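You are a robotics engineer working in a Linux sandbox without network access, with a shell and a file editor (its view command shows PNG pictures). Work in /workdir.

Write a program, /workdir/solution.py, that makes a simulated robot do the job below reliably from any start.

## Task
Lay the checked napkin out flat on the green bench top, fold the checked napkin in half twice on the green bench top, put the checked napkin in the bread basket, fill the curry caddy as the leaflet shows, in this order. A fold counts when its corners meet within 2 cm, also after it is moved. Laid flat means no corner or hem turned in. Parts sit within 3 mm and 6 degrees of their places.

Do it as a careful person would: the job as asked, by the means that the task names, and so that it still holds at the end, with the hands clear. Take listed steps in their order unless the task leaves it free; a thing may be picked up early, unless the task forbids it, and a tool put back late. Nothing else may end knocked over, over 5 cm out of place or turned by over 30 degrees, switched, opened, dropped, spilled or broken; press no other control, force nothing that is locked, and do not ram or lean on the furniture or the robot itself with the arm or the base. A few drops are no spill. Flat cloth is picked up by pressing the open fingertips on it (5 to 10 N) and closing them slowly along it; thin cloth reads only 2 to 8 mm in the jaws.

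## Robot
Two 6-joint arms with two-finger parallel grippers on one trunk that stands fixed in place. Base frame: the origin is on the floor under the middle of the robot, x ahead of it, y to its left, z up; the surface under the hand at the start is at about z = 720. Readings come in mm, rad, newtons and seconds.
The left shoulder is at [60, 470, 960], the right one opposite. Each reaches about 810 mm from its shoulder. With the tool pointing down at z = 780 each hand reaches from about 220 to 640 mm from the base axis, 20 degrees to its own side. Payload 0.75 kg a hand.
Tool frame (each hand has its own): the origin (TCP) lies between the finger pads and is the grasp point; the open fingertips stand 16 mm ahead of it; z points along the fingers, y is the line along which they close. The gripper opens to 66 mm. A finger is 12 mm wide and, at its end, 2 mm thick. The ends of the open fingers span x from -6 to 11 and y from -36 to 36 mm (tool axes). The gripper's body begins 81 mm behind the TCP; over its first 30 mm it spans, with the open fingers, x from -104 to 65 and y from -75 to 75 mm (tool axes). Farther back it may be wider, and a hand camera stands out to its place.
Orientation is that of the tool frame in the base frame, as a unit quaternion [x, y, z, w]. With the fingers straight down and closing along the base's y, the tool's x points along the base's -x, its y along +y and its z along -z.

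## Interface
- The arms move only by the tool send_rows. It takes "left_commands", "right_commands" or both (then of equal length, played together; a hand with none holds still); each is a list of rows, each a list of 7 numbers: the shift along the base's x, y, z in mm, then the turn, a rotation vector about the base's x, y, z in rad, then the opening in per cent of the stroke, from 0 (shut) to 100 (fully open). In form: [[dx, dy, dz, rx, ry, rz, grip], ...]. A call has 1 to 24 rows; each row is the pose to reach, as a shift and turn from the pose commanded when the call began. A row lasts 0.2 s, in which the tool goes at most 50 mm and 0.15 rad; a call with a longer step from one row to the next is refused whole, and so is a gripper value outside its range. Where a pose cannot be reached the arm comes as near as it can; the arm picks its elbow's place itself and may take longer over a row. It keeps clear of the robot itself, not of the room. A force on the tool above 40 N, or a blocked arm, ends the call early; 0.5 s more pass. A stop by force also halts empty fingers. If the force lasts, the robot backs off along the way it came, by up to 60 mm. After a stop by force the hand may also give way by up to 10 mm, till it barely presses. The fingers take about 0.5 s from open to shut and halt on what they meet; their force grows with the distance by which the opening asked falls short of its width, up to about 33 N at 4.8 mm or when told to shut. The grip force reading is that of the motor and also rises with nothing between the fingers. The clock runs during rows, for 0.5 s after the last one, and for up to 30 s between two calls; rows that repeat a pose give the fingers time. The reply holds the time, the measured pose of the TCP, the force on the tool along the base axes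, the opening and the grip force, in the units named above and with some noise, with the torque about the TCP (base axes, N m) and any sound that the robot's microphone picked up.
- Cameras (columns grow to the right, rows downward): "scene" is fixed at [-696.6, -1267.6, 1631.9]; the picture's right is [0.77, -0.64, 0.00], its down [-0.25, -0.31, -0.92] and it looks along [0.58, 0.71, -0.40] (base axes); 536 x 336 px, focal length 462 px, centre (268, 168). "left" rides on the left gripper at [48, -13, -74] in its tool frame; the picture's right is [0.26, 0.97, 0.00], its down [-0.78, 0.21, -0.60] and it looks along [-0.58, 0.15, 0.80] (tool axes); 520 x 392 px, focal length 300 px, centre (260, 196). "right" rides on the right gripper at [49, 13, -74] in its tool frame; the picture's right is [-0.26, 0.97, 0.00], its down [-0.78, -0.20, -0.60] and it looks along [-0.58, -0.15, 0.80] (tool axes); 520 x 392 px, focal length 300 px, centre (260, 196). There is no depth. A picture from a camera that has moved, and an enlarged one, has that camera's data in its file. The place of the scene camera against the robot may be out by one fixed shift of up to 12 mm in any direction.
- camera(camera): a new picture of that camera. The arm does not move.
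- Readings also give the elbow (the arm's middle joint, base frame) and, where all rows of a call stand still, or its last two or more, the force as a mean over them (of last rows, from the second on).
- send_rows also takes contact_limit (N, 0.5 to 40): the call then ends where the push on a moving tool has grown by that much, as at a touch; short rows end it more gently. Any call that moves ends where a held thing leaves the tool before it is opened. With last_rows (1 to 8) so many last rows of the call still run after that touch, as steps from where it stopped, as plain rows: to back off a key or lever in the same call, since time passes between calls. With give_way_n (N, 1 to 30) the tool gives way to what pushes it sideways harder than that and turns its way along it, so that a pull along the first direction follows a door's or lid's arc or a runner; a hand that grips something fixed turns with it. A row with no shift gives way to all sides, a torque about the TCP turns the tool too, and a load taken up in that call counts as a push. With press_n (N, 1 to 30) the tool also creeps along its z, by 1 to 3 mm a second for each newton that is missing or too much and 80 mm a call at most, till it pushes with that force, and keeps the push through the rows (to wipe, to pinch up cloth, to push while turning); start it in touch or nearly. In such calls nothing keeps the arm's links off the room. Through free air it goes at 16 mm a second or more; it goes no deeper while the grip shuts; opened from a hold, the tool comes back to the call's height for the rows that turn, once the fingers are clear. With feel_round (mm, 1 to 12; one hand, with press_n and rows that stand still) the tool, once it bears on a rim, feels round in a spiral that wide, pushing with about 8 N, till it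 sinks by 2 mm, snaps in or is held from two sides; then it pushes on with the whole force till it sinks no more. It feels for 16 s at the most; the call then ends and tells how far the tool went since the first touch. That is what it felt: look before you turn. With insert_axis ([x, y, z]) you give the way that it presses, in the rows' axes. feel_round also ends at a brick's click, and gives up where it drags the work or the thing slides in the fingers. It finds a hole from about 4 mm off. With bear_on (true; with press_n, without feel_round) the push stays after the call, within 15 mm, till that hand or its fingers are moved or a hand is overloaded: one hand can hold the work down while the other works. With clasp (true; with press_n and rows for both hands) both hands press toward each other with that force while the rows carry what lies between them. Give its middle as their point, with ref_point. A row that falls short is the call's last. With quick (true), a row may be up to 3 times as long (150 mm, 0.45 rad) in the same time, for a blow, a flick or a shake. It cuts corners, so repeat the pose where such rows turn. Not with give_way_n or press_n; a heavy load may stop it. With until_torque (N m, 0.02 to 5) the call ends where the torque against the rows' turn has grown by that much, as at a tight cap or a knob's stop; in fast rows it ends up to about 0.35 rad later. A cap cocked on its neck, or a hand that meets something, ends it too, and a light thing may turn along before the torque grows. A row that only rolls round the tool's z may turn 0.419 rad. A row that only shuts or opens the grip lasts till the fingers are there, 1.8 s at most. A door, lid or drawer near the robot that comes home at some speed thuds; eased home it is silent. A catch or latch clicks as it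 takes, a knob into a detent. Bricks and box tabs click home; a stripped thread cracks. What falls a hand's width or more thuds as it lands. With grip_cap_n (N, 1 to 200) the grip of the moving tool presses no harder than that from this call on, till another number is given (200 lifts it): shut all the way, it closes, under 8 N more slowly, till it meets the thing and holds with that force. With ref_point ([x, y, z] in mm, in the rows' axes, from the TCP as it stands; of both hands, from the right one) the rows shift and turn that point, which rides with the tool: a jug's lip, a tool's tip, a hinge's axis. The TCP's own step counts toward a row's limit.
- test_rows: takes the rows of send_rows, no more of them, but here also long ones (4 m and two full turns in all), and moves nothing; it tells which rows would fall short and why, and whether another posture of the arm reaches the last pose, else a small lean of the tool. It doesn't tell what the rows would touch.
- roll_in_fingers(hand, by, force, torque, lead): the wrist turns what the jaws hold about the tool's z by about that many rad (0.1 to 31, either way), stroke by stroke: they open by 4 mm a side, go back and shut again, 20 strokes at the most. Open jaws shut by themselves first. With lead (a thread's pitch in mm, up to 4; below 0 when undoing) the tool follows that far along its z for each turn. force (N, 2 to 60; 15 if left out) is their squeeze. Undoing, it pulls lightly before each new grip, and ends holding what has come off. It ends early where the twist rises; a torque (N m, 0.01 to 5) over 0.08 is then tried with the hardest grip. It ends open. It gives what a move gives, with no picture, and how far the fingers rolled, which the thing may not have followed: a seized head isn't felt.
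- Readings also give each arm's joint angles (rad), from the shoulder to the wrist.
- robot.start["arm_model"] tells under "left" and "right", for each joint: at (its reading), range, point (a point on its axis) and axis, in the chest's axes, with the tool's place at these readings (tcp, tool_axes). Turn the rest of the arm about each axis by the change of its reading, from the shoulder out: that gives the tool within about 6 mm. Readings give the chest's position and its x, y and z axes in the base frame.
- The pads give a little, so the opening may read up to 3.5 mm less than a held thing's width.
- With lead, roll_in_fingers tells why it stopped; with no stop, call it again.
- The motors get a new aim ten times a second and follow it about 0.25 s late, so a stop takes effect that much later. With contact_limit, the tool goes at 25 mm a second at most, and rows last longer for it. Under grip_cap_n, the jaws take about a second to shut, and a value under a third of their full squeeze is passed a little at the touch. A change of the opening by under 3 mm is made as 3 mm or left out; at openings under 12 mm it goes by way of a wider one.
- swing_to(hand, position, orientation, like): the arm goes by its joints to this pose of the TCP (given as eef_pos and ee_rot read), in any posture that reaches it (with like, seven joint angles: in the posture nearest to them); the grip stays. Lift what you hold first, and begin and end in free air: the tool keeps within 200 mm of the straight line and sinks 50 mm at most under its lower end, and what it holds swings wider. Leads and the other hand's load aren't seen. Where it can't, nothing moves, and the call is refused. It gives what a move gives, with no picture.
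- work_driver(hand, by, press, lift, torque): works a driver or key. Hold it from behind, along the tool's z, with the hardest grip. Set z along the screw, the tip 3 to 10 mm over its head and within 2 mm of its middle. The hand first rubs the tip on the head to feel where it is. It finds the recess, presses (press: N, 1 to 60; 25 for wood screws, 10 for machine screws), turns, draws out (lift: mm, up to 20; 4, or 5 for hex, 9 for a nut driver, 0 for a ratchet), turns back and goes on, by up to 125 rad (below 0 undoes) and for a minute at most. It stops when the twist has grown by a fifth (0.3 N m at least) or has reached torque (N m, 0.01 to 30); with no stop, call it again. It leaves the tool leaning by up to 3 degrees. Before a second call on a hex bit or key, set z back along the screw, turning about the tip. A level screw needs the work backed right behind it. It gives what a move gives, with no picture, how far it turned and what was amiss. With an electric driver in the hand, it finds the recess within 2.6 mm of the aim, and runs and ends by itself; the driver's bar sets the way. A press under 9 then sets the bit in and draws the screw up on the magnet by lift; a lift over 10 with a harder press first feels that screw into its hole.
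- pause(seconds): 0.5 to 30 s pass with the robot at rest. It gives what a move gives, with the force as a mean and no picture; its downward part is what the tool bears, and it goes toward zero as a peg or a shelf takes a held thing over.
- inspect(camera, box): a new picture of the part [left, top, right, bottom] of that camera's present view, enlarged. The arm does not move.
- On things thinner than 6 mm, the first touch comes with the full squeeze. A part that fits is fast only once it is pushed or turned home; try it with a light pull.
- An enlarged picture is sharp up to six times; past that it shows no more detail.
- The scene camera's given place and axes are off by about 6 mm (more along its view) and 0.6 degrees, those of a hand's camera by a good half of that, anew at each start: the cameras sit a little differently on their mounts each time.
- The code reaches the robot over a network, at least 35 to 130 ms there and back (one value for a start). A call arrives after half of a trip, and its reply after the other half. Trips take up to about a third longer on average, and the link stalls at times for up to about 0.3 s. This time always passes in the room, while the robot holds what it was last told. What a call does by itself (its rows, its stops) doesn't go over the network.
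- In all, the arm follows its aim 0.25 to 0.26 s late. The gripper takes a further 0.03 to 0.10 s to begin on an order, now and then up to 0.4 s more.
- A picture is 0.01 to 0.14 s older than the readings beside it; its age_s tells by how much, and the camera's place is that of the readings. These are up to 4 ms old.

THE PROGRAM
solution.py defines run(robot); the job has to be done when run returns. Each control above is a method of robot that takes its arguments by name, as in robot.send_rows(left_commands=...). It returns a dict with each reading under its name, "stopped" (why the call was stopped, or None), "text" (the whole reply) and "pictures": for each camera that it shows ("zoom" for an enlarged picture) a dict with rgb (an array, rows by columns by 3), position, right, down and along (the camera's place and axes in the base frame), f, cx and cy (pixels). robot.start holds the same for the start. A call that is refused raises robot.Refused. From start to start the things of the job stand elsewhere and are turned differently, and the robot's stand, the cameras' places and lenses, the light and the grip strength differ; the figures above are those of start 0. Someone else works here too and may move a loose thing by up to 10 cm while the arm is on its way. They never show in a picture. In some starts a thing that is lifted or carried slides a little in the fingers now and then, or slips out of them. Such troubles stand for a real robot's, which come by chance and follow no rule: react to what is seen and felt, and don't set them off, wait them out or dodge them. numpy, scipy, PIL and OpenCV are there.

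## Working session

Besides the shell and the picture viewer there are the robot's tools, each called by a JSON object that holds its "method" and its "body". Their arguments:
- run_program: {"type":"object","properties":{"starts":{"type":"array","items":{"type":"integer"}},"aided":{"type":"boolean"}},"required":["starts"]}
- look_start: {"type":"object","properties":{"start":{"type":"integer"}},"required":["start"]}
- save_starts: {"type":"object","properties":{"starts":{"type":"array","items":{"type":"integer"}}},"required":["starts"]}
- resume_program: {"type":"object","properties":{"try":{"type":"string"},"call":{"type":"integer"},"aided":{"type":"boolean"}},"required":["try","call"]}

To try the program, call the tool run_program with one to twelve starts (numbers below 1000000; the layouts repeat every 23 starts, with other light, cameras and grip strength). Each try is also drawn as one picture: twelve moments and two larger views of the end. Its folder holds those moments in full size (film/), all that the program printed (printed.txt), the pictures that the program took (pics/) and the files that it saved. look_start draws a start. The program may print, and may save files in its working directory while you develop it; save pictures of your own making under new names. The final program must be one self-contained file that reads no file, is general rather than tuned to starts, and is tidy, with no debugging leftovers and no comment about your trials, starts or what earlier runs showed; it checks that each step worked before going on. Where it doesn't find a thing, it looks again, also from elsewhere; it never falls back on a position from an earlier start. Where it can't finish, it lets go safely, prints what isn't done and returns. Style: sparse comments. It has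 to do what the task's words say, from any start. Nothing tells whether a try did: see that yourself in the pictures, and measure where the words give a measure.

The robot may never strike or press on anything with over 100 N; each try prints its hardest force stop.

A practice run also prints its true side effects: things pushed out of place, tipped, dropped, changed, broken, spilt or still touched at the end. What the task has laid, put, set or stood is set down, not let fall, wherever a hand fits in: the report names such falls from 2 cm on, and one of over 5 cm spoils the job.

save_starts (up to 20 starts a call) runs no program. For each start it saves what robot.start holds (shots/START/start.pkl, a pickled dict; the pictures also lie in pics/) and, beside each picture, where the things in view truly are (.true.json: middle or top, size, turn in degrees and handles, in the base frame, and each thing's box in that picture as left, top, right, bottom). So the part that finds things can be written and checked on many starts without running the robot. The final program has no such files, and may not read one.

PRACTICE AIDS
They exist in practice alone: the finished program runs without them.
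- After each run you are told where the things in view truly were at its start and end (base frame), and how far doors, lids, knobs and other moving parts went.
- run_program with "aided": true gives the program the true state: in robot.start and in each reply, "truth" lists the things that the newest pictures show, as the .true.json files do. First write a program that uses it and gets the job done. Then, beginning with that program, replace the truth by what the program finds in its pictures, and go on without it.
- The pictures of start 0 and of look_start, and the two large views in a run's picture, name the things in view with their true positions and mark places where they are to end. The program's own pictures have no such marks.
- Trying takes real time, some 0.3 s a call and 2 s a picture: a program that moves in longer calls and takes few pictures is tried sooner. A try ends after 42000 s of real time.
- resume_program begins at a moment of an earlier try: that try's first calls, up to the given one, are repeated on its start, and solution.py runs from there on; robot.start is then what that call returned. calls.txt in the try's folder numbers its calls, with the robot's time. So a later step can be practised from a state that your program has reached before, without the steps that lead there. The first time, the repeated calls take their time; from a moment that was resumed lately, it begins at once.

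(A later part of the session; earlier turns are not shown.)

```bash
cd /workdir && cat src/a_geom.py src/b_view.py src/c_rig.py
```

```text
"""Lays out and folds the napkin, puts it in the basket, then fills the curry caddy."""
import itertools
import math

import cv2
import numpy as np
from scipy import ndimage
from scipy.optimize import least_squares
from scipy.spatial.transform import Rotation

HANDS = ("left", "right")
SIDE = {"left": -1.0, "right": 1.0}
BENCH = 720.0
TIP = 16.0
UP = np.array([0.0, 0.0, 1.0])


class Failed(Exception):
    pass


# ---------------------------------------------------------------- geometry

def vec(*a):
    return np.array(a, float)


def norm(v):
    return float(np.linalg.norm(v))


def unit(v):
    return np.asarray(v, float) / (norm(v) + 1e-12)


def heading(a):
    return vec(math.cos(a), math.sin(a))


def angle(v):
    return math.atan2(v[1], v[0])


def wrap(a, period=2 * math.pi):
    return (a + period / 2) % period - period / 2


def perp(v):
    return vec(-v[1], v[0])


def above(xy, height=0.0):
    return vec(xy[0], xy[1], BENCH + height)


def rot(v):
    return cv2.Rodrigues(np.asarray(v, float))[0]


def rotvec(m):
    return Rotation.from_matrix(m).as_rotvec()


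def rz(a):
    c, s = math.cos(a), math.sin(a)
    return np.array([[c, -s, 0], [s, c, 0], [0, 0, 1.0]])


def ry(a):
    c, s = math.cos(a), math.sin(a)
    return np.array([[c, 0, s], [0, 1.0, 0], [-s, 0, c]])


def tool(yaw, lean=0.0, toward=None):
    """Fingers down, closing across `yaw`, their tips swung by `lean` toward `toward`."""
    toward = yaw if toward is None else toward
    return rz(toward) @ ry(-lean) @ rz(yaw - toward) @ ry(math.pi)


# ---------------------------------------------------------------- arm model

LOW = vec(-3.054, -1.815, 0.035, -3.054, -1.833, -3.054)
HIGH = vec(3.054, 1.222, 3.107, 3.054, 2.199, 3.054)
UPPER, BEND, FORE, HAND = 305.9, 0.1963, 300.0, 200.0


def shoulder(h):
    return vec(60, -470 * SIDE[h], 960)


def bearing(h, p):
    return angle(np.asarray(p)[:2] - shoulder(h)[:2])


def chain(h, q):
    """Elbow, wrist, TCP, forearm frame, wrist frame and tool frame at joint angles q."""
    s = SIDE[h]
    base = rz(s * q[0])
    fore = base @ ry(q[1] + q[2])
    rolled = fore @ rz(s * q[3])
    r = rolled @ ry(q[4]) @ rz(s * q[5])
    elbow = shoulder(h) + UPPER * (base @ ry(q[1] + BEND))[:, 2]
    wrist = elbow + FORE * fore[:, 2]
    return elbow, wrist, wrist + HAND * r[:, 2], fore, rolled, r


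def ik(h, p, r):
    s = SIDE[h]
    w = p - HAND * r[:, 2] - shoulder(h)
    c = (w @ w - UPPER ** 2 - FORE ** 2) / (2 * UPPER * FORE)
    e = math.acos(max(-1.0, min(1.0, c)))
    up = math.atan2(math.hypot(w[0], w[1]), w[2]) - math.atan2(FORE * math.sin(e), UPPER + FORE * math.cos(e))
    m = (rz(angle(w)) @ ry(up + e)).T @ r
    return vec(s * angle(w), up - BEND, e + BEND, s * math.atan2(m[1, 2], m[0, 2]),
               math.acos(max(-1.0, min(1.0, m[2, 2]))), s * math.atan2(m[2, 1], -m[2, 0]))


def reachable(h, p, r, spare=0.0):
    """Whether the pose is within the joints' ranges, with neither elbow nor wrist stretched straight."""
    q = ik(h, p, r)
    inside = (q > LOW + 0.08).all() and (q < HIGH - 0.08).all() and abs(q[5]) < 2.95 - 2 * spare
    return bool(inside and q[2] > 0.55 and q[4] > 0.3 + spare)


def weight_torques(h, q):
    elbow, wrist, _, fore, rolled, r = chain(h, q)
    s = shoulder(h)
    hand = wrist + 85 * r[:, 2]
    lever = [(0, UP), (0.8 * (elbow - s) / 2 + 0.7 * ((elbow + wrist) / 2 - s) + 0.9 * (hand - s), fore[:, 1]),
             (0.7 * (wrist - elbow) / 2 + 0.9 * (hand - elbow), fore[:, 1]),
             (0.9 * (hand - wrist), SIDE[h] * fore[:, 2]), (0.9 * (hand - wrist), rolled[:, 1])]
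    return vec(0, *[(a[0] * x[1] - a[1] * x[0]) * -0.00981 for a, x in lever[1:]], 0)


# ---------------------------------------------------------------- calibration

def nominal_mount(h):
    s = SIDE[h]
    right = unit(vec(-0.2558 * s, 0.9667, 0))
    along = vec(-0.5769, -0.1526 * s, 0.8025)
    along = unit(along - (along @ right) * right)
    return vec(48.5, 12.8 * s, -73.5), np.column_stack([right, np.cross(along, right), along])


class Arm:
    """How one arm and its camera truly lie against the motors' readings."""
    # joint zeros, give under weight, camera shift, camera turn
    SPREAD = vec(.012, .012, .015, .04, .04, .05, .001, .0015, .015, .015, 2.5, 2.5, 2.5, .008, .008, .008)

    def __init__(self, h):
        self.h = h
        self.x = np.zeros(16)
        self.mount = nominal_mount(h)

    def true(self, q, load=None):
        load = weight_torques(self.h, q) if load is None else load
        c = chain(self.h, q + self.x[:6] + np.r_[0, self.x[6:10], 0] * load)
        return c[2], c[5]

    def lens(self):
        return self.mount[0] + self.x[10:13], self.mount[1] @ rot(self.x[13:])

    def reading_for(self, tip, r):
        """The joint readings at which the fingertips truly stand at this pose."""
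        q = joints_at(self.h, tip, r)
        return q - self.x[:6] - np.r_[0, self.x[6:10], 0] * weight_torques(self.h, q)


# ---------------------------------------------------------------- pictures

def sample(img, uv, outside=0.0):
    uv = np.asarray(uv, np.float32)
    flat = uv.reshape(-1, 1, 2) if uv.ndim != 3 else uv
    out = cv2.remap(img.astype(np.float32), flat, None, cv2.INTER_LINEAR, borderValue=(outside,) * 4)
    return out.reshape(uv.shape[:-1] + img.shape[2:])


class View:
    """A hand camera's picture, with its colours taken against the bench's."""

    def __init__(self, arm, pic, tint=None):
        self.arm = arm
        self.f, self.c = pic["f"], vec(pic["cx"], pic["cy"])
        r = np.column_stack([pic["right"], pic["down"], pic["along"]]) @ arm.mount[1].T
        self.q = ik(arm.h, np.asarray(pic["position"], float) - r @ arm.mount[0], r)
        self.load = weight_torques(arm.h, self.q)
        self.rgb = cv2.GaussianBlur(np.asarray(pic["rgb"], np.float32), (0, 0), 0.7)
        log = np.log(self.rgb + 8)
        a, b = log[..., 0] - log[..., 1], log[..., 2] - log[..., 1]
        green = (a < -0.03) & (a > -0.35) & (b < -0.05) & (b > -0.35) & (self.rgb[..., 1] > 45)
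        if tint is not None:
            green &= np.hypot(a - tint[0], b - tint[1]) < 0.09
        if green.sum() > 3000 or tint is None:
            tint = [float(np.median(v[green])) if green.any() else v0
                    for v, v0 in ((a, -0.15), (b, -0.18), (self.rgb[..., 1], 110.0))]
        self.tint = tint
        self.a, self.b = a - tint[0], b - tint[1]
        self.light = self.rgb[..., 1] / tint[2]
        dark = (self.rgb.max(2) < 0.6 * tint[2]) & (abs(self.a - 0.17) < 0.13) & (self.b > 0.02)
        dark = cv2.morphologyEx(dark.astype(np.uint8), cv2.MORPH_OPEN, np.ones((5, 5), np.uint8))
        count, label, stats, _ = cv2.connectedComponentsWithStats(dark)
        self.dark = ((stats[:, 4] > 1200) & (np.arange(count) > 0))[label]
        self.free = 1.0 - cv2.dilate(self.dark.astype(np.float32), np.ones((7, 7), np.uint8))
        self.place()

    def place(self):
        (p, r), (shift, turn) = self.arm.true(self.q, self.load), self.arm.lens()
        self.p, self.r = p + r @ shift, r @ turn

    def project(self, points):
        c = (np.asarray(points, float) - self.p) @ self.r
        return np.where(c[..., 2:] > 5, c[..., :2] / np.maximum(c[..., 2:], 5) * self.f + self.c, -1e4)

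    def rays(self, uv):
        n = (np.asarray(uv, float) - self.c) / self.f
        return np.concatenate([n, np.ones_like(n[..., :1])], -1) @ self.r.T

    def onto(self, uv, height=0.0):
        d = self.rays(uv)
        return (self.p + d * (BENCH + height - self.p[2]) / np.minimum(d[..., 2:], -0.02))[..., :2]

    def pixels(self, xy, height=0.0):
        xy = np.asarray(xy, float)
        return self.project(np.concatenate([xy, np.full_like(xy[..., :1], BENCH + height)], -1))

    def mask(self, kind):
        a, b = self.a, self.b
        if kind == "bench":
            return (np.hypot(a - 0.01, b) < 0.1) & ~self.dark
        if kind == "red":
            return (a > 0.6) & (b > -0.6)
        if kind == "yellow":
            return (b < -0.48) & (a > 0.22) & (a < 0.65)
        if kind == "green":
            return (a < -0.1) | ((b < -0.18) & (a < 0.16))
        if kind == "wood":
            return (abs(a - 0.42) < 0.16) & (b < -0.12) & (b > -0.55)
        if kind == "grey":
            return (abs(a - 0.2) < 0.12) & (b > 0.0) & ~self.dark
        return (a > 0.15) & (b > -0.07) & ~self.dark

    def vivid(self, colour):
        """How bright and pure a part's colour is, with the bench near zero."""
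        red, green, blue = np.moveaxis(self.rgb * np.exp([-self.tint[0], 0, -self.tint[1]]) / self.tint[2], 2, 0)
        return {"red": red - green, "yellow": green - blue, "green": green - red}[colour]


# ---------------------------------------------------------------- pots, lids and rings

COLOURS = ("yellow", "red", "green")
# radius and height of the circle that is measured
ROUND = {"lid": (25.0, 8.5), "ring": (26.8, 24.0), "pot": (22.3, 42.0)}
SEATED = {"ring": 24.0, "pot": 54.0, "lid": 56.5}
TURN = np.array([heading(a) for a in np.linspace(0, 2 * math.pi, 48, endpoint=False)])


def fit_circle(points, centre, radius, slack=1.0):
    x = np.r_[centre, radius]
    for _ in range(8):
        d = points - x[:2]
        dist = np.linalg.norm(d, axis=1)
        miss = dist - x[2]
        w = 1 / (1 + (miss / slack) ** 2)
        jac = np.c_[d / dist[:, None], np.ones(len(d))]
        hold = np.diag([1e-3, 1e-3, 0.3])
        x += np.linalg.solve(jac.T @ (jac * w[:, None]) + hold, jac.T @ (w * miss) + hold @ vec(0, 0, radius - x[2]))
    return x[:2], x[2], abs(np.linalg.norm(points - x[:2], axis=1) - x[2])


def fit_round(view, kind, colour, xy, height=None, reach=7.0):
    """Centre, radius and share of the outline found, for a rim or a lid near xy."""
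    radius = ROUND[kind][0]
    height = ROUND[kind][1] if height is None else height
    vivid = view.vivid(colour)
    grain = max(0.5, norm(above(xy, height) - view.p) / view.f)
    half = max(2.0, 1.6 * grain)

    def response(centres, radii):
        def ring(r):
            uv = view.pixels(centres[:, None] + TURN[None] * np.reshape(r, (-1, 1, 1)), height)
            return sample(vivid, uv), sample(view.free, uv) > 0.99
        (inner, ok1), (outer, ok2) = ring(radii - half), ring(radii + half)
        if kind == "lid":
            return inner - outer, ok1 & ok2
        return ring(radii)[0] - (inner + outer) / 2, ok1 & ok2

    steps = np.arange(-reach, reach + 0.1, 1.0)
    grid = np.array([(i, j, k) for i in steps for j in steps for k in (-0.07, 0, 0.07)])
    value, ok = response(xy + grid[:, :2], radius * (1 + grid[:, 2]))
    best = grid[np.argmax((np.clip(value, -0.05, 0.2) * ok).sum(1))]
    xy, found = xy + best[:2], radius * (1 + best[2])
    share = 0.0
    for span in (2.5, 1.5):
        radii = found + np.linspace(-1, 1, 21) * max(span, 1.3 * grain)
        value, ok = response(xy[None], radii)
        weight = np.maximum(value - 0.6 * value.max(0), 0)
        peak = value.argmax(0)
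        good = ok.all(0) & (value.max(0) > 0.025) & (peak > 0) & (peak < 20)
        if good.sum() < 14:
            return None
        at = (weight * radii[:, None]).sum(0)[good] / weight.sum(0)[good]
        xy, found, miss = fit_circle(xy + TURN[good] * at[:, None], xy, radius, 0.5 * grain)
        share = (miss < 0.4 + 0.5 * grain).sum() / len(TURN)
    return xy, found, share


def fit_edge(view, xy, radius, height, reach, play):
    """Centre, radius and clearness of a level circle that shows as a step in colour, near xy."""
    log = np.log(view.rgb + 8)
    half = max(0.35, 1.1 * norm(above(xy, height) - view.p) / view.f)
    best = np.r_[xy, radius]
    for step, span, spread in ((0.5, reach, play * radius), (0.15, 0.6, 0.3)):
        steps = np.arange(-span, span + 0.01, step)
        grid = best + np.array(list(itertools.product(steps, steps, np.linspace(-spread, spread, 11))))
        inner, outer = [view.pixels(grid[:, None, :2] + TURN * (grid[:, 2, None, None] + d), height) for d in (-half, half)]
        free = (sample(view.free, inner) > 0.99) & (sample(view.free, outer) > 0.99)
        jump = np.minimum(np.linalg.norm(sample(log, inner) - sample(log, outer), axis=2), 0.6)
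        score = (np.sqrt(jump) * free).sum(1) / (free.sum(1) + 3)
        best = grid[score.argmax()]
    return best[:2], best[2], score.max()


def share_of(view, kind, xy, radius, height):
    uv = view.pixels(xy + TURN * radius, height)
    free = sample(view.free, uv) > 0.99
    return float(sample(view.mask(kind), uv)[free].mean()) if free.sum() > 8 else 0.0


def looks_like(view, kind, colour, xy, scale=1.0):
    radius, height = ROUND[kind]
    if kind == "ring":
        hole = max(share_of(view, "wood", xy, 6, z) for z in (12, 24))
        return hole * min(1.0, 4 * share_of(view, "bench", xy, 56 * scale, 8))
    around = min(1.0, 2 * max(share_of(view, "bench", xy, r * scale, height / 2) for r in (40, 56)))
    if kind == "lid":
        knob = max(share_of(view, "grey", xy, 3, z) for z in (20, 24))
        return around * knob * share_of(view, colour, xy, 20 * scale, height)
    return around * min(share_of(view, colour, xy, r * scale, height) for r in (3, 10, 22))


def find_parts(view):
    """The pots, lids and rings in a picture: {(kind, colour): (xy, quality)}."""
    found = {}
    for colour in COLOURS:
        blobs = cv2.morphologyEx(view.mask(colour).astype(np.uint8), cv2.MORPH_CLOSE, np.ones((3, 3), np.uint8))
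        for outline in cv2.findContours(blobs, cv2.RETR_EXTERNAL, cv2.CHAIN_APPROX_NONE)[0]:
            if len(outline) < 30:
                continue
            for kind, (radius, height) in ROUND.items():
                pts = view.onto(cv2.convexHull(outline)[:, 0], height)
                centre, size = cv2.minEnclosingCircle(pts.astype(np.float32))
                out = np.array(centre) - view.p[:2]
                if not 19 < size < 75 or norm(out) > 2.2 * (view.p[2] - BENCH):
                    continue
                guess = centre + unit(out) * max(0.0, size - radius - 2) * (kind != "lid")
                fit = fit_round(view, kind, colour, guess)
                if fit is None or abs(fit[1] / radius - 1) > 0.17 or fit[2] < 0.45:
                    continue
                like = looks_like(view, kind, colour, fit[0], fit[1] / radius)
                if like > 0.5:
                    if like * fit[2] > found.get((kind, colour), (0, 0))[1]:
                        found[kind, colour] = fit[0], like * fit[2], fit[1]
                    break
    return found


# ---------------------------------------------------------------- fingers and basket

def finger_marks(h, views):
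    """Each open finger's tip and a point far back on its inner edge, in the left camera's pixels."""
    dark = (np.mean([v.dark for v in views], 0) > 0.6).astype(np.uint8)
    dark = dark if h == "left" else np.ascontiguousarray(dark[:, ::-1])
    outline = np.vstack(cv2.findContours(dark, cv2.RETR_LIST, cv2.CHAIN_APPROX_NONE)[0])[:, 0].astype(float)
< truncated lines 374-412 >
... []
    for outline in cv2.findContours(wicker, cv2.RETR_EXTERNAL, cv2.CHAIN_APPROX_NONE)[0]:
        uv = outline[:, 0].astype(float)
        xy = view.onto(uv, BASKET_TOP)
        mid = xy.mean(0)
        if cv2.contourArea(xy.astype(np.float32)) < 6000 or mid[1] > 50 or not 200 < mid[0] < 800:
            continue
        inside = (uv > 2).all(1) & (uv < vec(*wicker.shape[::-1]) - 3).all(1)
        steep = np.linalg.norm(xy - view.p[:2], axis=1) < 1.2 * (view.p[2] - BENCH)
        edge.append(uv[(sample(bench, uv) > 0.15) & (sample(view.free, uv) > 0.99) & inside & steep])
    return np.vstack(edge + [np.zeros((0, 2))])


def off_basket(view, uv, pose):
    """How far these pixels lie outside the basket's outline, in mm."""
    return np.minimum(box_distance(view.onto(uv, BASKET_TOP), pose, BASKET / 2, BASKET_ROUND),
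                      box_distance(view.onto(uv, 2.0), pose, BASKET_FOOT / 2, BASKET_ROUND))


def fit_basket(edges):
    """The basket's pose from (view, edge pixels) pairs, or None where they do not fix it."""
    edges = [(v, uv[::1 + len(uv) // 60]) for v, uv in edges if len(uv) > 40]
    if not edges:
        return None
    mid = np.vstack([v.onto(uv, BASKET_TOP) for v, uv in edges]).mean(0)
    fits = [least_squares(lambda pose: np.concatenate([off_basket(v, uv, pose) for v, uv in edges]), [*(mid + shift), yaw],
                          loss="soft_l1", f_scale=3, x_scale=[100, 100, 1], max_nfev=15)
            for yaw in (0, 0.5, 1.05) for shift in (vec(0, -10), vec(50, -60), vec(-50, -60))]
    best = min(fits, key=lambda f: f.cost)
    firm = np.linalg.eigvalsh(best.jac[:, :2].T @ best.jac[:, :2])[0] > 0.5
    return best.x if firm and np.median(abs(best.fun)) < 15 else None


# ---------------------------------------------------------------- fitting the arms to what they see

RING_PITCH = 72.0
FINGER_MARKS = np.array([[3.95, -33, 30.83], [-4.97, -33, -53.49], [2.83, 33, 34.65], [-14.16, 33, -42.42]])


def off_fingers(arm, marks):
    flip = vec(1, -SIDE[arm.h], 1)
    shift, turn = arm.lens()
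    c = (FINGER_MARKS * flip - shift) @ turn
    uv = c[:, :2] / c[:, 2:] * 300.2 * flip[1::-1] + vec(260, 196)
    across = [perp(unit(marks[i + 1] - marks[i])) for i in (0, 2)]
    return np.r_[uv[0] - marks[0], uv[2] - marks[2], (uv[1] - marks[1]) @ across[0], (uv[3] - marks[3]) @ across[1]]


def calibrate(arms, views):
    """Fits both arms, the parts and the basket to the pictures. Returns the parts' places and the basket's pose."""
    seen = [(v, key, v.pixels(xy, ROUND[key[0]][1]), xy, good)
            for v in views for key, (xy, good, _) in find_parts(v).items()]
    places = {}
    for key in {s[1] for s in seen}:
        mine = [s for s in seen if s[1] == key]
        places[key] = max(mine, key=lambda s: sum(t[4] / (1 + (norm(s[3] - t[3]) / 25) ** 2) for t in mine))[3]
    seen = [s for s in seen if norm(s[3] - places[s[1]]) < 25 + 0.15 * norm(above(s[3]) - s[0].p)]
    keys = sorted(places)
    edges = [(v, uv[::1 + len(uv) // 24]) for v in views for uv in [basket_edge(v)] if len(uv) > 60]
    basket = fit_basket([(v, basket_edge(v)) for v in views])
    marks = {h: finger_marks(h, [v for v in views if v.arm is arms[h]]) for h in HANDS}
    rings = [keys.index(("ring", c)) for c in COLOURS if ("ring", c) in places]
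    groups = [(v, [keys.index(s[1]) for s in seen if s[0] is v], np.array([s[2] for s in seen if s[0] is v])) for v in views]
    heights = vec(*[BENCH + ROUND[k[0]][1] for k in keys])

    def residual(x):
        out = [x[:32]]
        for i, h in enumerate(HANDS):
            arms[h].x = x[16 * i:16 * i + 16] * Arm.SPREAD
            if marks[h] is not None:
                out.append(off_fingers(arms[h], marks[h]) / 1.5)
        points = np.c_[x[35:].reshape(-1, 2), heights]
        for v, index, uv in groups:
            v.place()
            if index:
                out.append(soften((v.project(points[index]) - uv).ravel() / 0.5))
        if basket is not None:
            out += [soften(off_basket(v, uv, x[32:35] * vec(1, 1, 0.01)) / 2.5) for v, uv in edges]
        if len(rings) == 3:
            out.append(soften((vec(*[norm(points[rings[1]] - points[i]) for i in rings[::2]]) - RING_PITCH) / 0.3))
        return np.concatenate(out)

    def soften(e):
        return np.sign(e) * scale * np.sqrt(np.log1p((e / scale) ** 2))

    x = np.r_[np.concatenate([arms[h].x / Arm.SPREAD for h in HANDS]),
              np.zeros(3) if basket is None else basket * vec(1, 1, 100), np.ravel([places[k] for k in keys])]
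    for scale in (30.0, 6.0, 2.0):
        x = least_squares(residual, x, method="lm", max_nfev=4 * len(x)).x
    residual(x)
    return dict(zip(keys, x[35:].reshape(-1, 2))), None if basket is None else x[32:35] * vec(1, 1, 0.01)


# ---------------------------------------------------------------- moving the hands

STROKE = 66.0
DOWN = {"insert_axis": [0, 0, -1]}
STAND_FRONT, STAND_TOP = 172.0, 885.0
HOME = {"left": (vec(340, 380, 900), tool(-0.4), STROKE), "right": (vec(340, -360, 900), tool(0.4), STROKE)}
# how far each joint trails its aim through friction
TRAIL = np.radians([0.33, 0.38, 0.25, 0.3, 0.2, 0.2])
STIFFNESS = vec(218, 218, 218, 115, 115, 115)


class Rig:
    """Moves the fingertips to true poses. A pose is (tip, rotation); openings are in mm."""

    def __init__(self, robot):
        self.robot = robot
        self.read = robot.start
        self.arms = {h: Arm(h) for h in HANDS}
        self.grip = {h: self.opening(h) for h in HANDS}
        self.way = {h: np.zeros(6) for h in HANDS}
        self.braced = {h: np.zeros(6) for h in HANDS}
        self.tint = {h: None for h in HANDS}

    def joints(self, h):
        r = Rotation.from_quat(self.read[h + "_ee_rot"]).as_matrix()
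        return ik(h, np.asarray(self.read[h + "_eef_pos"], float), r)

    def pose(self, h):
        p, r = self.arms[h].true(self.joints(h))
        return p + TIP * r[:, 2], r

    def opening(self, h):
        return self.read[h + "_opening"]

    def look(self, h, box=None):
        reply = self.robot.camera(camera=h) if box is None else self.robot.inspect(camera=h, box=box)
        view = View(self.arms[h], next(iter(reply["pictures"].values())), self.tint[h])
        if box is None:
            self.tint[h] = view.tint
        return view

    def send(self, rows, **options):
        self.read = self.robot.send_rows(**{h + "_commands": r for h, r in rows.items()}, **options)
        for h, r in rows.items():
            self.grip[h] = r[-1][6] * STROKE / 100
        return not self.read["stopped"] and "out of reach" not in self.read["text"]

    def set_grip(self, openings, rows=1, **options):
        """Opens or shuts the hands in place, evenly over so many rows."""
        return self.send({h: [[0.0] * 6 + [float(g)] for g in np.linspace(self.grip[h], to, rows + 1)[1:] * 100 / STROKE]
                          for h, to in openings.items()}, **options)

    def follow(self, paths, **options):
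        """Plays a list of (tip, rotation, opening) for each hand, one a row."""
        pace = 3.0 if options.get("quick") else 1.0
        while any(paths.values()):
            # a call's rows are turns from its first pose, so they must stay under half a turn
            count = min(next((i for i, p in enumerate(path[:24]) if norm(rotvec(p[1] @ path[0][1].T)) > 2.4), 24)
                        for path in paths.values())
            rows = {}
            for h, path in paths.items():
                q = self.joints(h)
                start = chain(h, q + TRAIL * self.way[h])
                rows[h] = []
                last = np.zeros(6)
                for tip, r, opening in path[:count]:
                    to = self.arms[h].reading_for(tip, r)
                    self.way[h] = np.clip(self.way[h] + (to - q) / 0.001, -1, 1)
                    q = to
                    aim = chain(h, q + TRAIL * self.way[h])
                    step = np.r_[aim[2] - start[2], rotvec(aim[5] @ start[5].T)] - last
                    last = last + step / max(1.0, norm(step[:3]) / 49.5 / pace, norm(step[3:]) / 0.148 / pace)
                    rows[h].append([*map(float, last), float(np.clip(opening * 100 / STROKE, 0, 100))])
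            if not self.send(rows, **options):
                return False
            paths = {h: path[count:] for h, path in paths.items()}
        return True

    def swing(self, goals, quick=True):
        """Takes the hands through free air by their joints, easing in and out."""
        ends = {h: (joints_at(h, *self.pose(h)), joints_at(h, *g[:2])) for h, g in goals.items()}
        share = np.linspace(0, 1, 9)
        speed = 0.0
        for h, (a, b) in ends.items():
            poses = [chain(h, a + (b - a) * t) for t in share]
            speed = max(speed, *[8 * max(norm(p[2] - q[2]) / 44, norm(rotvec(p[5] @ q[5].T)) / 0.13)
                                 for p, q in zip(poses, poses[1:])])
        steps = np.r_[0.5, np.ones(int(speed / (2.4 if quick else 1.0))), 0.5, 0.15]
        share = np.cumsum(steps) / steps.sum()
        paths = {h: [(*pose_at(h, a + (b - a) * t), (*goals[h], self.grip[h])[2]) for t in share]
                 for h, (a, b) in ends.items()}
        return self.follow(paths, quick=True)

    def move(self, goals, step=44.0, turn=0.13, **options):
        """Takes each hand through its list of poses; a third item is the opening to reach."""
        paths = {h: [] for h in goals}
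        at = {h: (*self.pose(h), self.grip[h]) for h in goals}
        for leg in zip(*goals.values()):
            to = {h: (*g, at[h][2])[:3] for h, g in zip(goals, leg)}
            spin = {h: rotvec(to[h][1] @ at[h][1].T) for h in goals}
            count = math.ceil(max(max((norm(to[h][0] - at[h][0] - TIP * (to[h][1] - at[h][1])[:, 2])) / step,
                                      norm(spin[h]) / turn, 0.1) for h in goals))
            for h in goals:
                (p0, r0, g0), (p1, _, g1) = at[h], to[h]
                paths[h] += [(p0 + (p1 - p0) * t, rot(spin[h] * t) @ r0, g0 + (g1 - g0) * t)
                             for t in np.arange(1, count + 1) / count]
            at = to
        return self.follow(paths, **options)

    def go(self, h, *poses, **options):
        return self.move({h: poses}, **options)

    def settle(self, h, tip, r, within):
        """Goes to a pose and corrects what the soft joints leave over."""
        for _ in range(3):
            if not self.go(h, (tip, r)):
                return False
            if norm(self.pose(h)[0] - tip) < within:
                break
        return True

    def glide(self, h, tip, r, heights):
        """Comes down to a pose at a slant, in ever shorter steps, so that no joint has to turn back."""
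        slant = rz(bearing(h, tip)) @ vec(-0.35, 0.3, 1)
        for height in heights:
            self.go(h, (tip + height * slant, r))

    def touch(self, hands, force, rows=6):
        """Lowers the fingertips till they press with that force."""
        self.set_grip({h: self.grip[h] for h in hands}, rows, press_n=force, **DOWN)

    def press(self, hands, force):
        """Presses straight down on both fingertips; the aim is turned against the way the soft joints give."""
        rows = {}
        for h in hands:
            q = self.joints(h)
            now = chain(h, q)
            lever = vec(*[chain(h, q + step)[2][2] - now[2][2] for step in np.eye(6) * 0.001])
            aim = chain(h, q - force * lever / STIFFNESS)
            self.braced[h] = brace = np.r_[aim[2] - now[2], rotvec(aim[5] @ now[5].T)]
            rows[h] = [[*(brace * t * vec(1, 1, 0, 1, 1, 1)), self.grip[h] * 100 / STROKE] for t in (0, 0.15, 0.4, 0.6, 0.8, 1)]
        self.send(rows, press_n=force, **DOWN)

    def lift(self, hands, height):
        """Ends a press and goes straight up."""
        before = {h: self.joints(h) for h in hands}
        self.send({h: [[*(vec(0, 0, height * up, 0, 0, 0) - self.braced[h] * t), self.grip[h] * 100 / STROKE]
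                       for t, up in ((0.6, 0), (1, 0.2), (1, 0.6), (1, 1))] for h in hands})
        for h in hands:
            self.way[h] = np.clip((self.joints(h) - before[h]) / 0.001, -1, 1)

    def home(self, hands=HANDS):
        self.rise(HANDS, 125)
        self.part()
        away = {h: HOME[h] for h in hands if norm(self.pose(h)[0] - HOME[h][0]) > 30}
        if away:
            self.swing(away)

    def part(self):
        """Takes the hands away from each other, so that they can swing freely."""
        poses = {h: self.pose(h) for h in HANDS}
        if hands_apart(*poses.values()) < 60:
            self.move({h: [(p + 70 * unit(shoulder(h) - p), r)] for h, (p, r) in poses.items()})

    def rise(self, hands, height):
        poses = {h: self.pose(h) for h in hands}
        low = {h: [(above(p, height), r)] for h, (p, r) in poses.items() if p[2] < BENCH + height - 25}
        if low:
            self.move(low)


# balls that cover a hand: place from the fingertips in tool axes, and radius
BALLS = np.array([[x, y, -120, 30] for x in (-76, -20, 37) for y in (-47, 0, 47)]
                 + [[3, y, z, 22] for y in (-18, 18) for z in (-30, -70)] + [[0, 0, -170, 55], [0, 0, -220, 55]], float)


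def joints_at(h, tip, r):
    return ik(h, tip - TIP * r[:, 2], r)


def pose_at(h, q):
    c = chain(h, q)
    return c[2] + TIP * c[5][:, 2], c[5]


def hand_balls(h, tip, r):
    elbow, wrist = chain(h, joints_at(h, tip, r))[:2]
    forearm = [[*(wrist + (elbow - wrist) * t), 45] for t in (0.25, 0.5, 0.75, 1)]
    return np.vstack([np.c_[tip + BALLS[:, :3] @ r.T, BALLS[:, 3]], forearm])


def hands_apart(left, right):
    a, b = hand_balls("left", *left[:2]), hand_balls("right", *right[:2])
    return float((np.linalg.norm(a[:, None, :3] - b[:, :3], axis=2) - a[:, 3:] - b[:, 3]).min())


def can_reach(h, tip, r, spare=0.0):
    """Whether the joints allow the pose and the hand stays off the robot's own stand."""
    balls = tip + BALLS[:, :3] @ r.T
    off_stand = np.maximum(balls[:, 0] - STAND_FRONT, balls[:, 2] - STAND_TOP) > BALLS[:, 3]
    return bool(off_stand.all()) and reachable(h, tip - TIP * r[:, 2], r, spare)


def viewpoint(h, xy, height, yaws=None, elbow=0.0):
    """A pose from which the camera sees xy between the fingers, as nearly from above as it can."""
    shift, turn = nominal_mount(h)
    ray = turn @ unit(vec(0.07 * SIDE[h], 0, 1))
    toward = bearing(h, xy)
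    for back in np.arange(0, 1.3, 0.08):
        eye = above(xy - heading(toward) * back * height, height)
        for yaw in toward - SIDE[h] * vec(0.6, 1.2, 1.8) if yaws is None else yaws:
            axis = np.cross(tool(yaw) @ ray, unit(above(xy) - eye))
            r = rot(unit(axis) * math.asin(norm(axis))) @ tool(yaw)
            tip = eye - r @ shift + TIP * r[:, 2]
            if can_reach(h, tip, r) and joints_at(h, tip, r)[2] > elbow:
                return tip, r, STROKE
    raise Failed("a place on the bench is out of the cameras' reach")
```

```bash
cd /workdir && cat src/d_bench.py src/e_cloth.py src/g_basket.py src/z_main.py
```

```text
# ---------------------------------------------------------------- the bench and what stands on it

CELL = 4.0
MAP = np.dstack(np.meshgrid(np.arange(120, 820, CELL), np.arange(-640, 820, CELL), indexing="ij"))
LOOSE = [(kind, colour) for kind in ("pot", "lid") for colour in COLOURS]
CADDY_HALF = (110.0, 38.0)
NAPKIN = 330.0
# middle and turn of the napkin after each fold, where both hands can work close together
HALF_PLACE, QUARTER_PLACE = vec(395, 60, 0.6), vec(385, 110, 0)


def disc(cells):
    return cv2.getStructuringElement(cv2.MORPH_ELLIPSE, (cells, cells))


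def opened(mask, cells):
    return cv2.morphologyEx(mask.astype(np.uint8), cv2.MORPH_OPEN, disc(cells)) > 0


def largest(mask, weight=None):
    count, label = cv2.connectedComponents(mask.astype(np.uint8), connectivity=4)
    size = np.bincount(label.ravel(), (mask if weight is None else mask & weight).ravel(), count)
    return (label == size.argmax()) & mask


def filled_hull(mask):
    out = np.zeros(mask.shape, np.uint8)
    if mask.any():
        cv2.fillConvexPoly(out, cv2.convexHull(np.argwhere(mask)[:, ::-1].astype(np.int32)), 1)
    return out > 0


def distance_to(mask):
    return CELL * (ndimage.distance_transform_edt(~mask) - ndimage.distance_transform_edt(mask))


def on_map(field, xy):
    return sample(field, (np.asarray(xy)[..., 1::-1] - MAP[0, 0, ::-1]) / CELL, 999.0)


class Bench:
    """The bench top as a map, with the places of the things on it."""

    def __init__(self, views, parts, basket):
        self.parts, self.basket = parts, basket
        free = np.zeros(MAP.shape[:2], bool)
        for v in views:
            uv = v.pixels(MAP)
            seen = (sample(v.free, uv) > 0.99) & (np.linalg.norm(MAP - v.p[:2], axis=2) < 1.3 * (v.p[2] - BENCH))
            free |= seen & (sample(v.mask("bench"), uv) > 0.9)
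        top = filled_hull(largest(opened(free, 5)))
        self.front = float(np.median(MAP[top.argmax(0), 0, 0][top.any(0)])) + 8
        self.to_wall = distance_to(~top[len(top) // 2][None].repeat(len(top), 0))
        known = self.to_parts(MAP) < 12
        known |= self.to_caddy(MAP) < 12
        known |= box_distance(MAP, basket, BASKET / 2) < 15
        holes = opened(top & ~free & ~known, 7)
        # the leaflet is the large thing at the back
        back = largest(holes, MAP[..., 0] > 700)
        self.to_leaflet = distance_to(filled_hull(back & (MAP[..., 0] > 560)))
        self.work = self.work_place()
        self.cloth = None

    def note(self, view):
        """Takes over the places of the pots and lids in a picture, and tells which they are."""
        found = {}
        for key, (xy, *_) in find_parts(view).items():
            raised = view.onto(view.pixels(xy, ROUND[key[0]][1]), SEATED[key[0]])
            if key in LOOSE and on_map(self.to_leaflet, xy) > 0:
                found[key] = raised if self.to_caddy(raised) < -8 else xy
        self.parts.update(found)
        return found

    def note_caddy(self, view):
        """Follows the caddy, with what stands in it, to where the picture shows its board."""
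        last = self.caddy()
        wood = opened(sample(view.mask("wood"), view.pixels(MAP, 12)) > 0.5, 2) & (self.to_leaflet > 5)
        board = largest(cv2.dilate(wood.astype(np.uint8), disc(5)) > 0, wood & (self.to_caddy(MAP) < 110)) & wood
        if board.sum() < 150:
            return False
        centre, size, turn = cv2.minAreaRect(MAP[board].astype(np.float32))
        if abs(max(size) - 2 * CADDY_HALF[0]) > 20 or abs(min(size) - 2 * CADDY_HALF[1]) > 15:
            return False
        turn = wrap(math.radians(turn + 90 * (size[1] > size[0])) - last[2], math.pi)
        self.parts.update({k: centre + rz(turn)[:2, :2] @ (xy - last[:2])
                           for k, xy in self.parts.items() if self.to_caddy(xy) < 0})
        return True

    def caddy(self):
        rings = np.array([self.parts["ring", c] for c in COLOURS])
        return np.r_[rings.mean(0), angle(rings[2] - rings[0])]

    def to_caddy(self, xy):
        return box_distance(xy, self.caddy(), CADDY_HALF)

    def to_work(self, xy):
        """How far xy is from where the napkin will lie, open or folded."""
        return np.min([box_distance(xy, np.r_[self.work, 0], NAPKIN / 2), box_distance(xy, HALF_PLACE, (NAPKIN / 4, NAPKIN / 2)) + 12,
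                       box_distance(xy, QUARTER_PLACE, NAPKIN / 4) + 12], 0)

    def to_parts(self, xy, but=None):
        others = [self.parts[k] for k in LOOSE if k in self.parts and k != but] + [vec(9999, 0)]
        return np.linalg.norm(np.asarray(xy)[..., None, :] - np.array(others), axis=-1).min(-1) - 25

    def headroom(self, h, tip, r):
        """How far the hand and forearm stay from the walls and the leaflet, which slopes back."""
        balls = hand_balls(h, tip, r)
        height = balls[:, 2] - BENCH - balls[:, 3] / 2
        leaflet = on_map(self.to_leaflet, balls[:, :2] - np.outer(np.minimum(0.33 * height, 80), (1, 0)))
        return float((np.minimum(np.maximum(leaflet, height - 260), on_map(self.to_wall, balls)) - balls[:, 3]).min())

    def work_place(self):
        """Where the open napkin has most room, near the middle between the arms."""
        rim = np.array([p for u in np.linspace(-1, 1, 17) for p in ((u, 1), (1, u))]) * NAPKIN / 2
        places = [vec(x, y) for x in np.arange(395, 460, 5.0) for y in np.arange(-60, 70, 5.0)]
        return max(places, key=lambda c: min(self.to_caddy(c + rim).min(), 40)
                   + min(on_map(self.to_leaflet, c + rim).min(), 18)
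                   + 3 * min(c[0] - NAPKIN / 2 - self.front, 4) - 0.1 * abs(c[1] - 20) - 0.1 * c[0])


# ---------------------------------------------------------------- seeing the napkin

FINE = 2.0
GRID = np.dstack(np.meshgrid(np.arange(120, 740, FINE), np.arange(-500, 440, FINE), indexing="ij"))
CHECK = 35.0
PINCH = 60.0
HEM_INSET = 41.0


def on_grid(field, xy, outside=0.0):
    return sample(field, (np.asarray(xy)[..., ::-1] - GRID[0, 0, ::-1]) / FINE, outside)


class Cloth:
    """The napkin's outline and weave as seen from above; earlier views count first."""

    def __init__(self, views, bench, height=2.0):
        cover, self.dye = np.zeros((2, *GRID.shape[:2]), np.float32)
        self.unseen = np.ones(GRID.shape[:2], bool)
        for v in views:
            uv = v.pixels(GRID, height)
            new = self.unseen & (sample(v.free, uv) > 0.99)
            cover[new] = sample(v.mask("napkin"), uv)[new]
            self.dye[new] = 1 - np.exp(-sample(v.a, uv)[new])
            self.unseen &= ~new
        mask = (cover > 0.5) & (on_map(bench.to_leaflet, GRID) > 6) & (bench.to_caddy(GRID) > 4)
        mask &= GRID[..., 0] > bench.front - 8
        for key in set(LOOSE) & set(bench.parts):
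            for xy in (bench.parts[key], views[0].onto(views[0].pixels(bench.parts[key], ROUND[key[0]][1]), height)):
                mask &= np.linalg.norm(GRID - xy, axis=2) > 27
        mask = cv2.morphologyEx(mask.astype(np.uint8), cv2.MORPH_CLOSE, disc(3))
        self.mask = ndimage.binary_fill_holes(largest(opened(mask, 3), self.dye > 0.55))
        self.points = GRID[self.mask]
        self.area = len(self.points) * FINE ** 2 / NAPKIN ** 2
        self.found = self.area > 0.06
        if not self.found:
            return
        self.middle = self.points.mean(0)
        self.depth = FINE * (ndimage.distance_transform_edt(self.mask) - ndimage.distance_transform_edt(~self.mask))
        line = max(cv2.findContours(self.mask.astype(np.uint8), cv2.RETR_EXTERNAL, cv2.CHAIN_APPROX_NONE)[0], key=len)
        self.outline = GRID[line[:, 0, 1], line[:, 0, 0]]
        hidden = on_grid(cv2.dilate((self.unseen & (GRID[..., 0] > bench.front + 8)).astype(np.uint8), disc(5)), self.outline) > 0
        self.hidden = self.outline[hidden].mean(0) if hidden.sum() > 3 else None

    def distance(self, xy):
        return -on_grid(self.depth, xy, -999.0)

    def hem_likeness(self, edge, inward):
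        """How much the weave inside each edge point looks like flat cloth that ends in a hem there."""
        deep, along = [g.ravel() for g in np.meshgrid(np.arange(3, 72, 3.0), np.arange(-18, 19, 3.0))]
        across = inward[:, ::-1] * vec(-1, 1)
        xy = edge[:, None] + deep[:, None] * inward[:, None] + along[:, None] * across[:, None]
        dye = on_grid(self.dye, xy)
        dye -= dye.mean(1, keepdims=True)
        rows, columns = [dye @ np.exp(2j * math.pi * u / CHECK) / len(u) for u in (deep, along)]
        flat = np.clip(4 * abs(rows) * abs(columns) / (dye.var(1) + 1e-6) / 0.8, 0, 1)
        # a hem runs along the middle of a stripe
        return flat, flat * np.cos(np.angle(rows)) ** 4

    def holds(self):
        """Places to pinch just inside the outline: edge point, inward direction, flatness and hem likeness."""
        line = ndimage.gaussian_filter1d(self.outline, 1.0, axis=0, mode="wrap")
        along = np.roll(line, -7, 0) - np.roll(line, 7, 0)
        inward = along[:, ::-1] * vec(-1, 1) / (np.linalg.norm(along, axis=1, keepdims=True) + 1e-9)
        inward *= np.sign((self.distance(line - 5 * inward) - self.distance(line + 5 * inward)).sum())
        edge, inward = (line - inward * FINE / 2)[::2], inward[::2]
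        tips = [edge + inward * (HEM_INSET + k * PINCH / 2) for k in (-1, 0, 1)]
        fits = (self.distance(tips[0]) < -7) & (self.distance(tips[1]) < -14) & (self.distance(tips[2]) < -12)
        edge, inward = edge[fits], inward[fits]
        return (edge, inward, *self.hem_likeness(edge, inward))

    def weave_shift(self, view, xy, facing):
        """How far the checks round xy lie, in a close picture, from where they were seen from above."""
        axes = rz(facing)[:2, :2]
        local = np.dstack(np.meshgrid(*[np.arange(-44, 45, 2.0)] * 2)).reshape(-1, 2)
        points = xy + local @ axes.T
        uv = view.pixels(points, 2)
        keep = (sample(view.free, uv) > 0.99) & (self.distance(points) < -8)
        if keep.sum() < 250:
            return np.zeros(2)
        phase = local[keep] * 2 * math.pi / CHECK
        dyes = np.c_[1 - np.exp(-sample(view.a, uv)), on_grid(self.dye, points)][keep]
        fit = np.linalg.lstsq(np.c_[np.cos(phase), np.sin(phase), np.ones(len(phase))], dyes, rcond=None)[0]
        waves = fit[:2] + 1j * fit[2:4]
        return axes @ np.angle(waves[:, 0] / waves[:, 1]) * CHECK / (2 * math.pi)

    def box(self):
        """Corners of the smallest rectangle round the napkin."""
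        (x, y), (a, b), turn = cv2.minAreaRect(self.outline.astype(np.float32))
        return cv2.boxPoints(((x, y), (a + FINE, b + FINE), turn)).astype(float)

    def sides(self):
        box = self.box()
        return sorted([box[1] - box[0], box[2] - box[1]], key=norm)

    def turn(self):
        return angle(self.sides()[1])

    def is_flat(self):
        return bool(self.area > 0.92 and norm(self.sides()[0]) > NAPKIN - 16 and (self.distance(self.box()) < 15).all())

    def is_folded(self, length):
        """Whether the layers lie on each other as a rectangle that long and half a napkin wide."""
        wide, long = map(norm, self.sides())
        return bool(NAPKIN / 2 - 22 < wide < NAPKIN / 2 + 10 and length - 22 < long < length + 14
                    and (self.distance(self.box()) < 20).all())

    def corners(self):
        """The outline's farthest point toward each corner of its box."""
        box = self.box()
        outward = [unit(unit(box[i] - box[i - 1]) + unit(box[i] - box[i - 3])) for i in range(4)]
        return np.array([self.outline[np.argmax(self.outline @ d)] + d * FINE for d in outward])


# ---------------------------------------------------------------- the basket

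BASKET_WALL = 108.0


class Basket:
    """Slides the basket with the right hand, to make room for the napkin and back again."""

    def __init__(self, rig, bench):
        self.rig, self.bench = rig, bench
        self.moved = np.zeros(3)

    def find(self):
        rig, last = self.rig, self.bench.basket
        rig.rise(HANDS, 125)
        edges = []
        for shift in ((0, 0), (0, -110), (0, 110), (100, 0), (-100, 0)):
            rig.swing({"right": viewpoint("right", last[:2] + shift, 430)})
            view = rig.look("right")
            edges.append((view, basket_edge(view)))
            pose = fit_basket(edges)
            if pose is not None:
                self.bench.basket = np.r_[pose[:2], last[2] + wrap(pose[2] - last[2], math.pi / 2)]
                return self.bench.basket
        raise Failed("the basket was not found")

    def wall_grip(self, start, goal, cloth):
        """A function from the basket's pose to the hand's, for the handiest place on its wall."""
        def grip(side, along, flip, lean):
            def pose(at, height):
                out = heading(at[2] + side)
                xy = at[:2] + out * BASKET_WALL + perp(out) * along
                return above(xy, height), tool(at[2] + side + flip, lean)
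            return pose

        options = []
        for side, along, flip, lean in itertools.product(
                np.arange(4) * math.pi / 2, (0, -45, 45), (math.pi / 2, -math.pi / 2), (0, 0.25, -0.25)):
            pose = grip(side, along, flip, lean)
            ends = [pose(at, z) for at in (start, goal) for z in (12, 100)]
            turn = max(abs(joints_at("right", *p)[5]) for p in ends)
            if turn < 2.2 and all(can_reach("right", *p) and self.bench.headroom("right", *p) > 10 for p in ends):
                room = min(float(cloth.distance(ends[0][0][:2])), 45)
                options.append((room - 0.15 * abs(along) - 30 * abs(lean) - 3 * turn, len(options), pose))
        if not options:
            raise Failed("the basket is out of reach")
        return max(options)[2]

    def slide(self, goal, cloth):
        rig = self.rig
        for _ in range(4):
            start = self.find()
            if norm((goal - start)[:2]) < 15 and abs(goal[2] - start[2]) < 0.14:
                return
            pose = self.wall_grip(start, goal, cloth)
            rig.swing({"right": (*pose(start, 100), 50)})
            rig.go("right", pose(start, 48))
            if rig.go("right", pose(start, 25), pose(start, 13), step=12):
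                rig.set_grip({"right": 0}, grip_cap_n=15)
                if rig.opening("right") > 2:
                    rig.go("right", *[pose(start + (goal - start) * t, 15) for t in (0.25, 0.5, 0.75, 1, 1)], step=20)
                    self.moved += goal - start
                rig.set_grip({"right": 30})
        raise Failed("the basket could not be slid to its place")

    def make_room(self, work, cloth):
        start = self.bench.basket
        edge = work[1] - NAPKIN / 2
        if start[1] + BASKET / 2 * (abs(math.cos(start[2])) + abs(math.sin(start[2]))) - 8 > edge - 35:
            self.place = self.find()
            x, y, yaw = self.place
            self.slide(vec(x, min(y, edge - 50 - BASKET / 2), yaw - wrap(yaw, math.pi / 2)), cloth)

    def put_back(self, cloth):
        if self.moved.any():
            self.slide(self.place, cloth)
            self.moved[:] = 0


# ---------------------------------------------------------------- the job

# fingertips and attitude of each hand for the first look round
SURVEY = ((((300, 450, 1085), 0, -0.35), ((300, -220, 1085), 0.5, -0.15)),
          (((400, 480, 1005), 0.9, -0.3), ((335, 25, 1065), 1.2, 0.45)),
          (((300, 330, 1045), -0.5, -0.25), ((280, -40, 965), 0.6, 0.1)),
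          (((280, 440, 1135), -0.2, -0.2), ((276, -138, 1195), 1.73, 0.2, 0.06)),
          (((275, 190, 1190), -0.09, 0.31, -1.93), ((350, -300, 1085), 0.9, -0.3)),
          (((388, 75, 1230), 1.24, 0.92, -1.62), ((330, -330, 985), 0.2, -0.3)))


def survey(rig):
    """Looks over the bench with both hands and fits the arms to the pictures."""
    views = [rig.look(h) for h in HANDS]
    for shift in ((0, 0, 0), (30, 50, -40), (20, -50, -60)):
        for stop in SURVEY:
            rig.swing({h: (vec(*s[0]) + shift, tool(*s[1:]), STROKE) for h, s in zip(HANDS, stop)})
            views += [rig.look(h) for h in HANDS]
        parts, basket = calibrate(rig.arms, views)
        if basket is not None and all(("ring", c) in parts for c in COLOURS):
            return Bench(views, parts, basket)
    raise Failed("the basket or the caddy was not found")


def run(robot):
    rig = Rig(robot)
```

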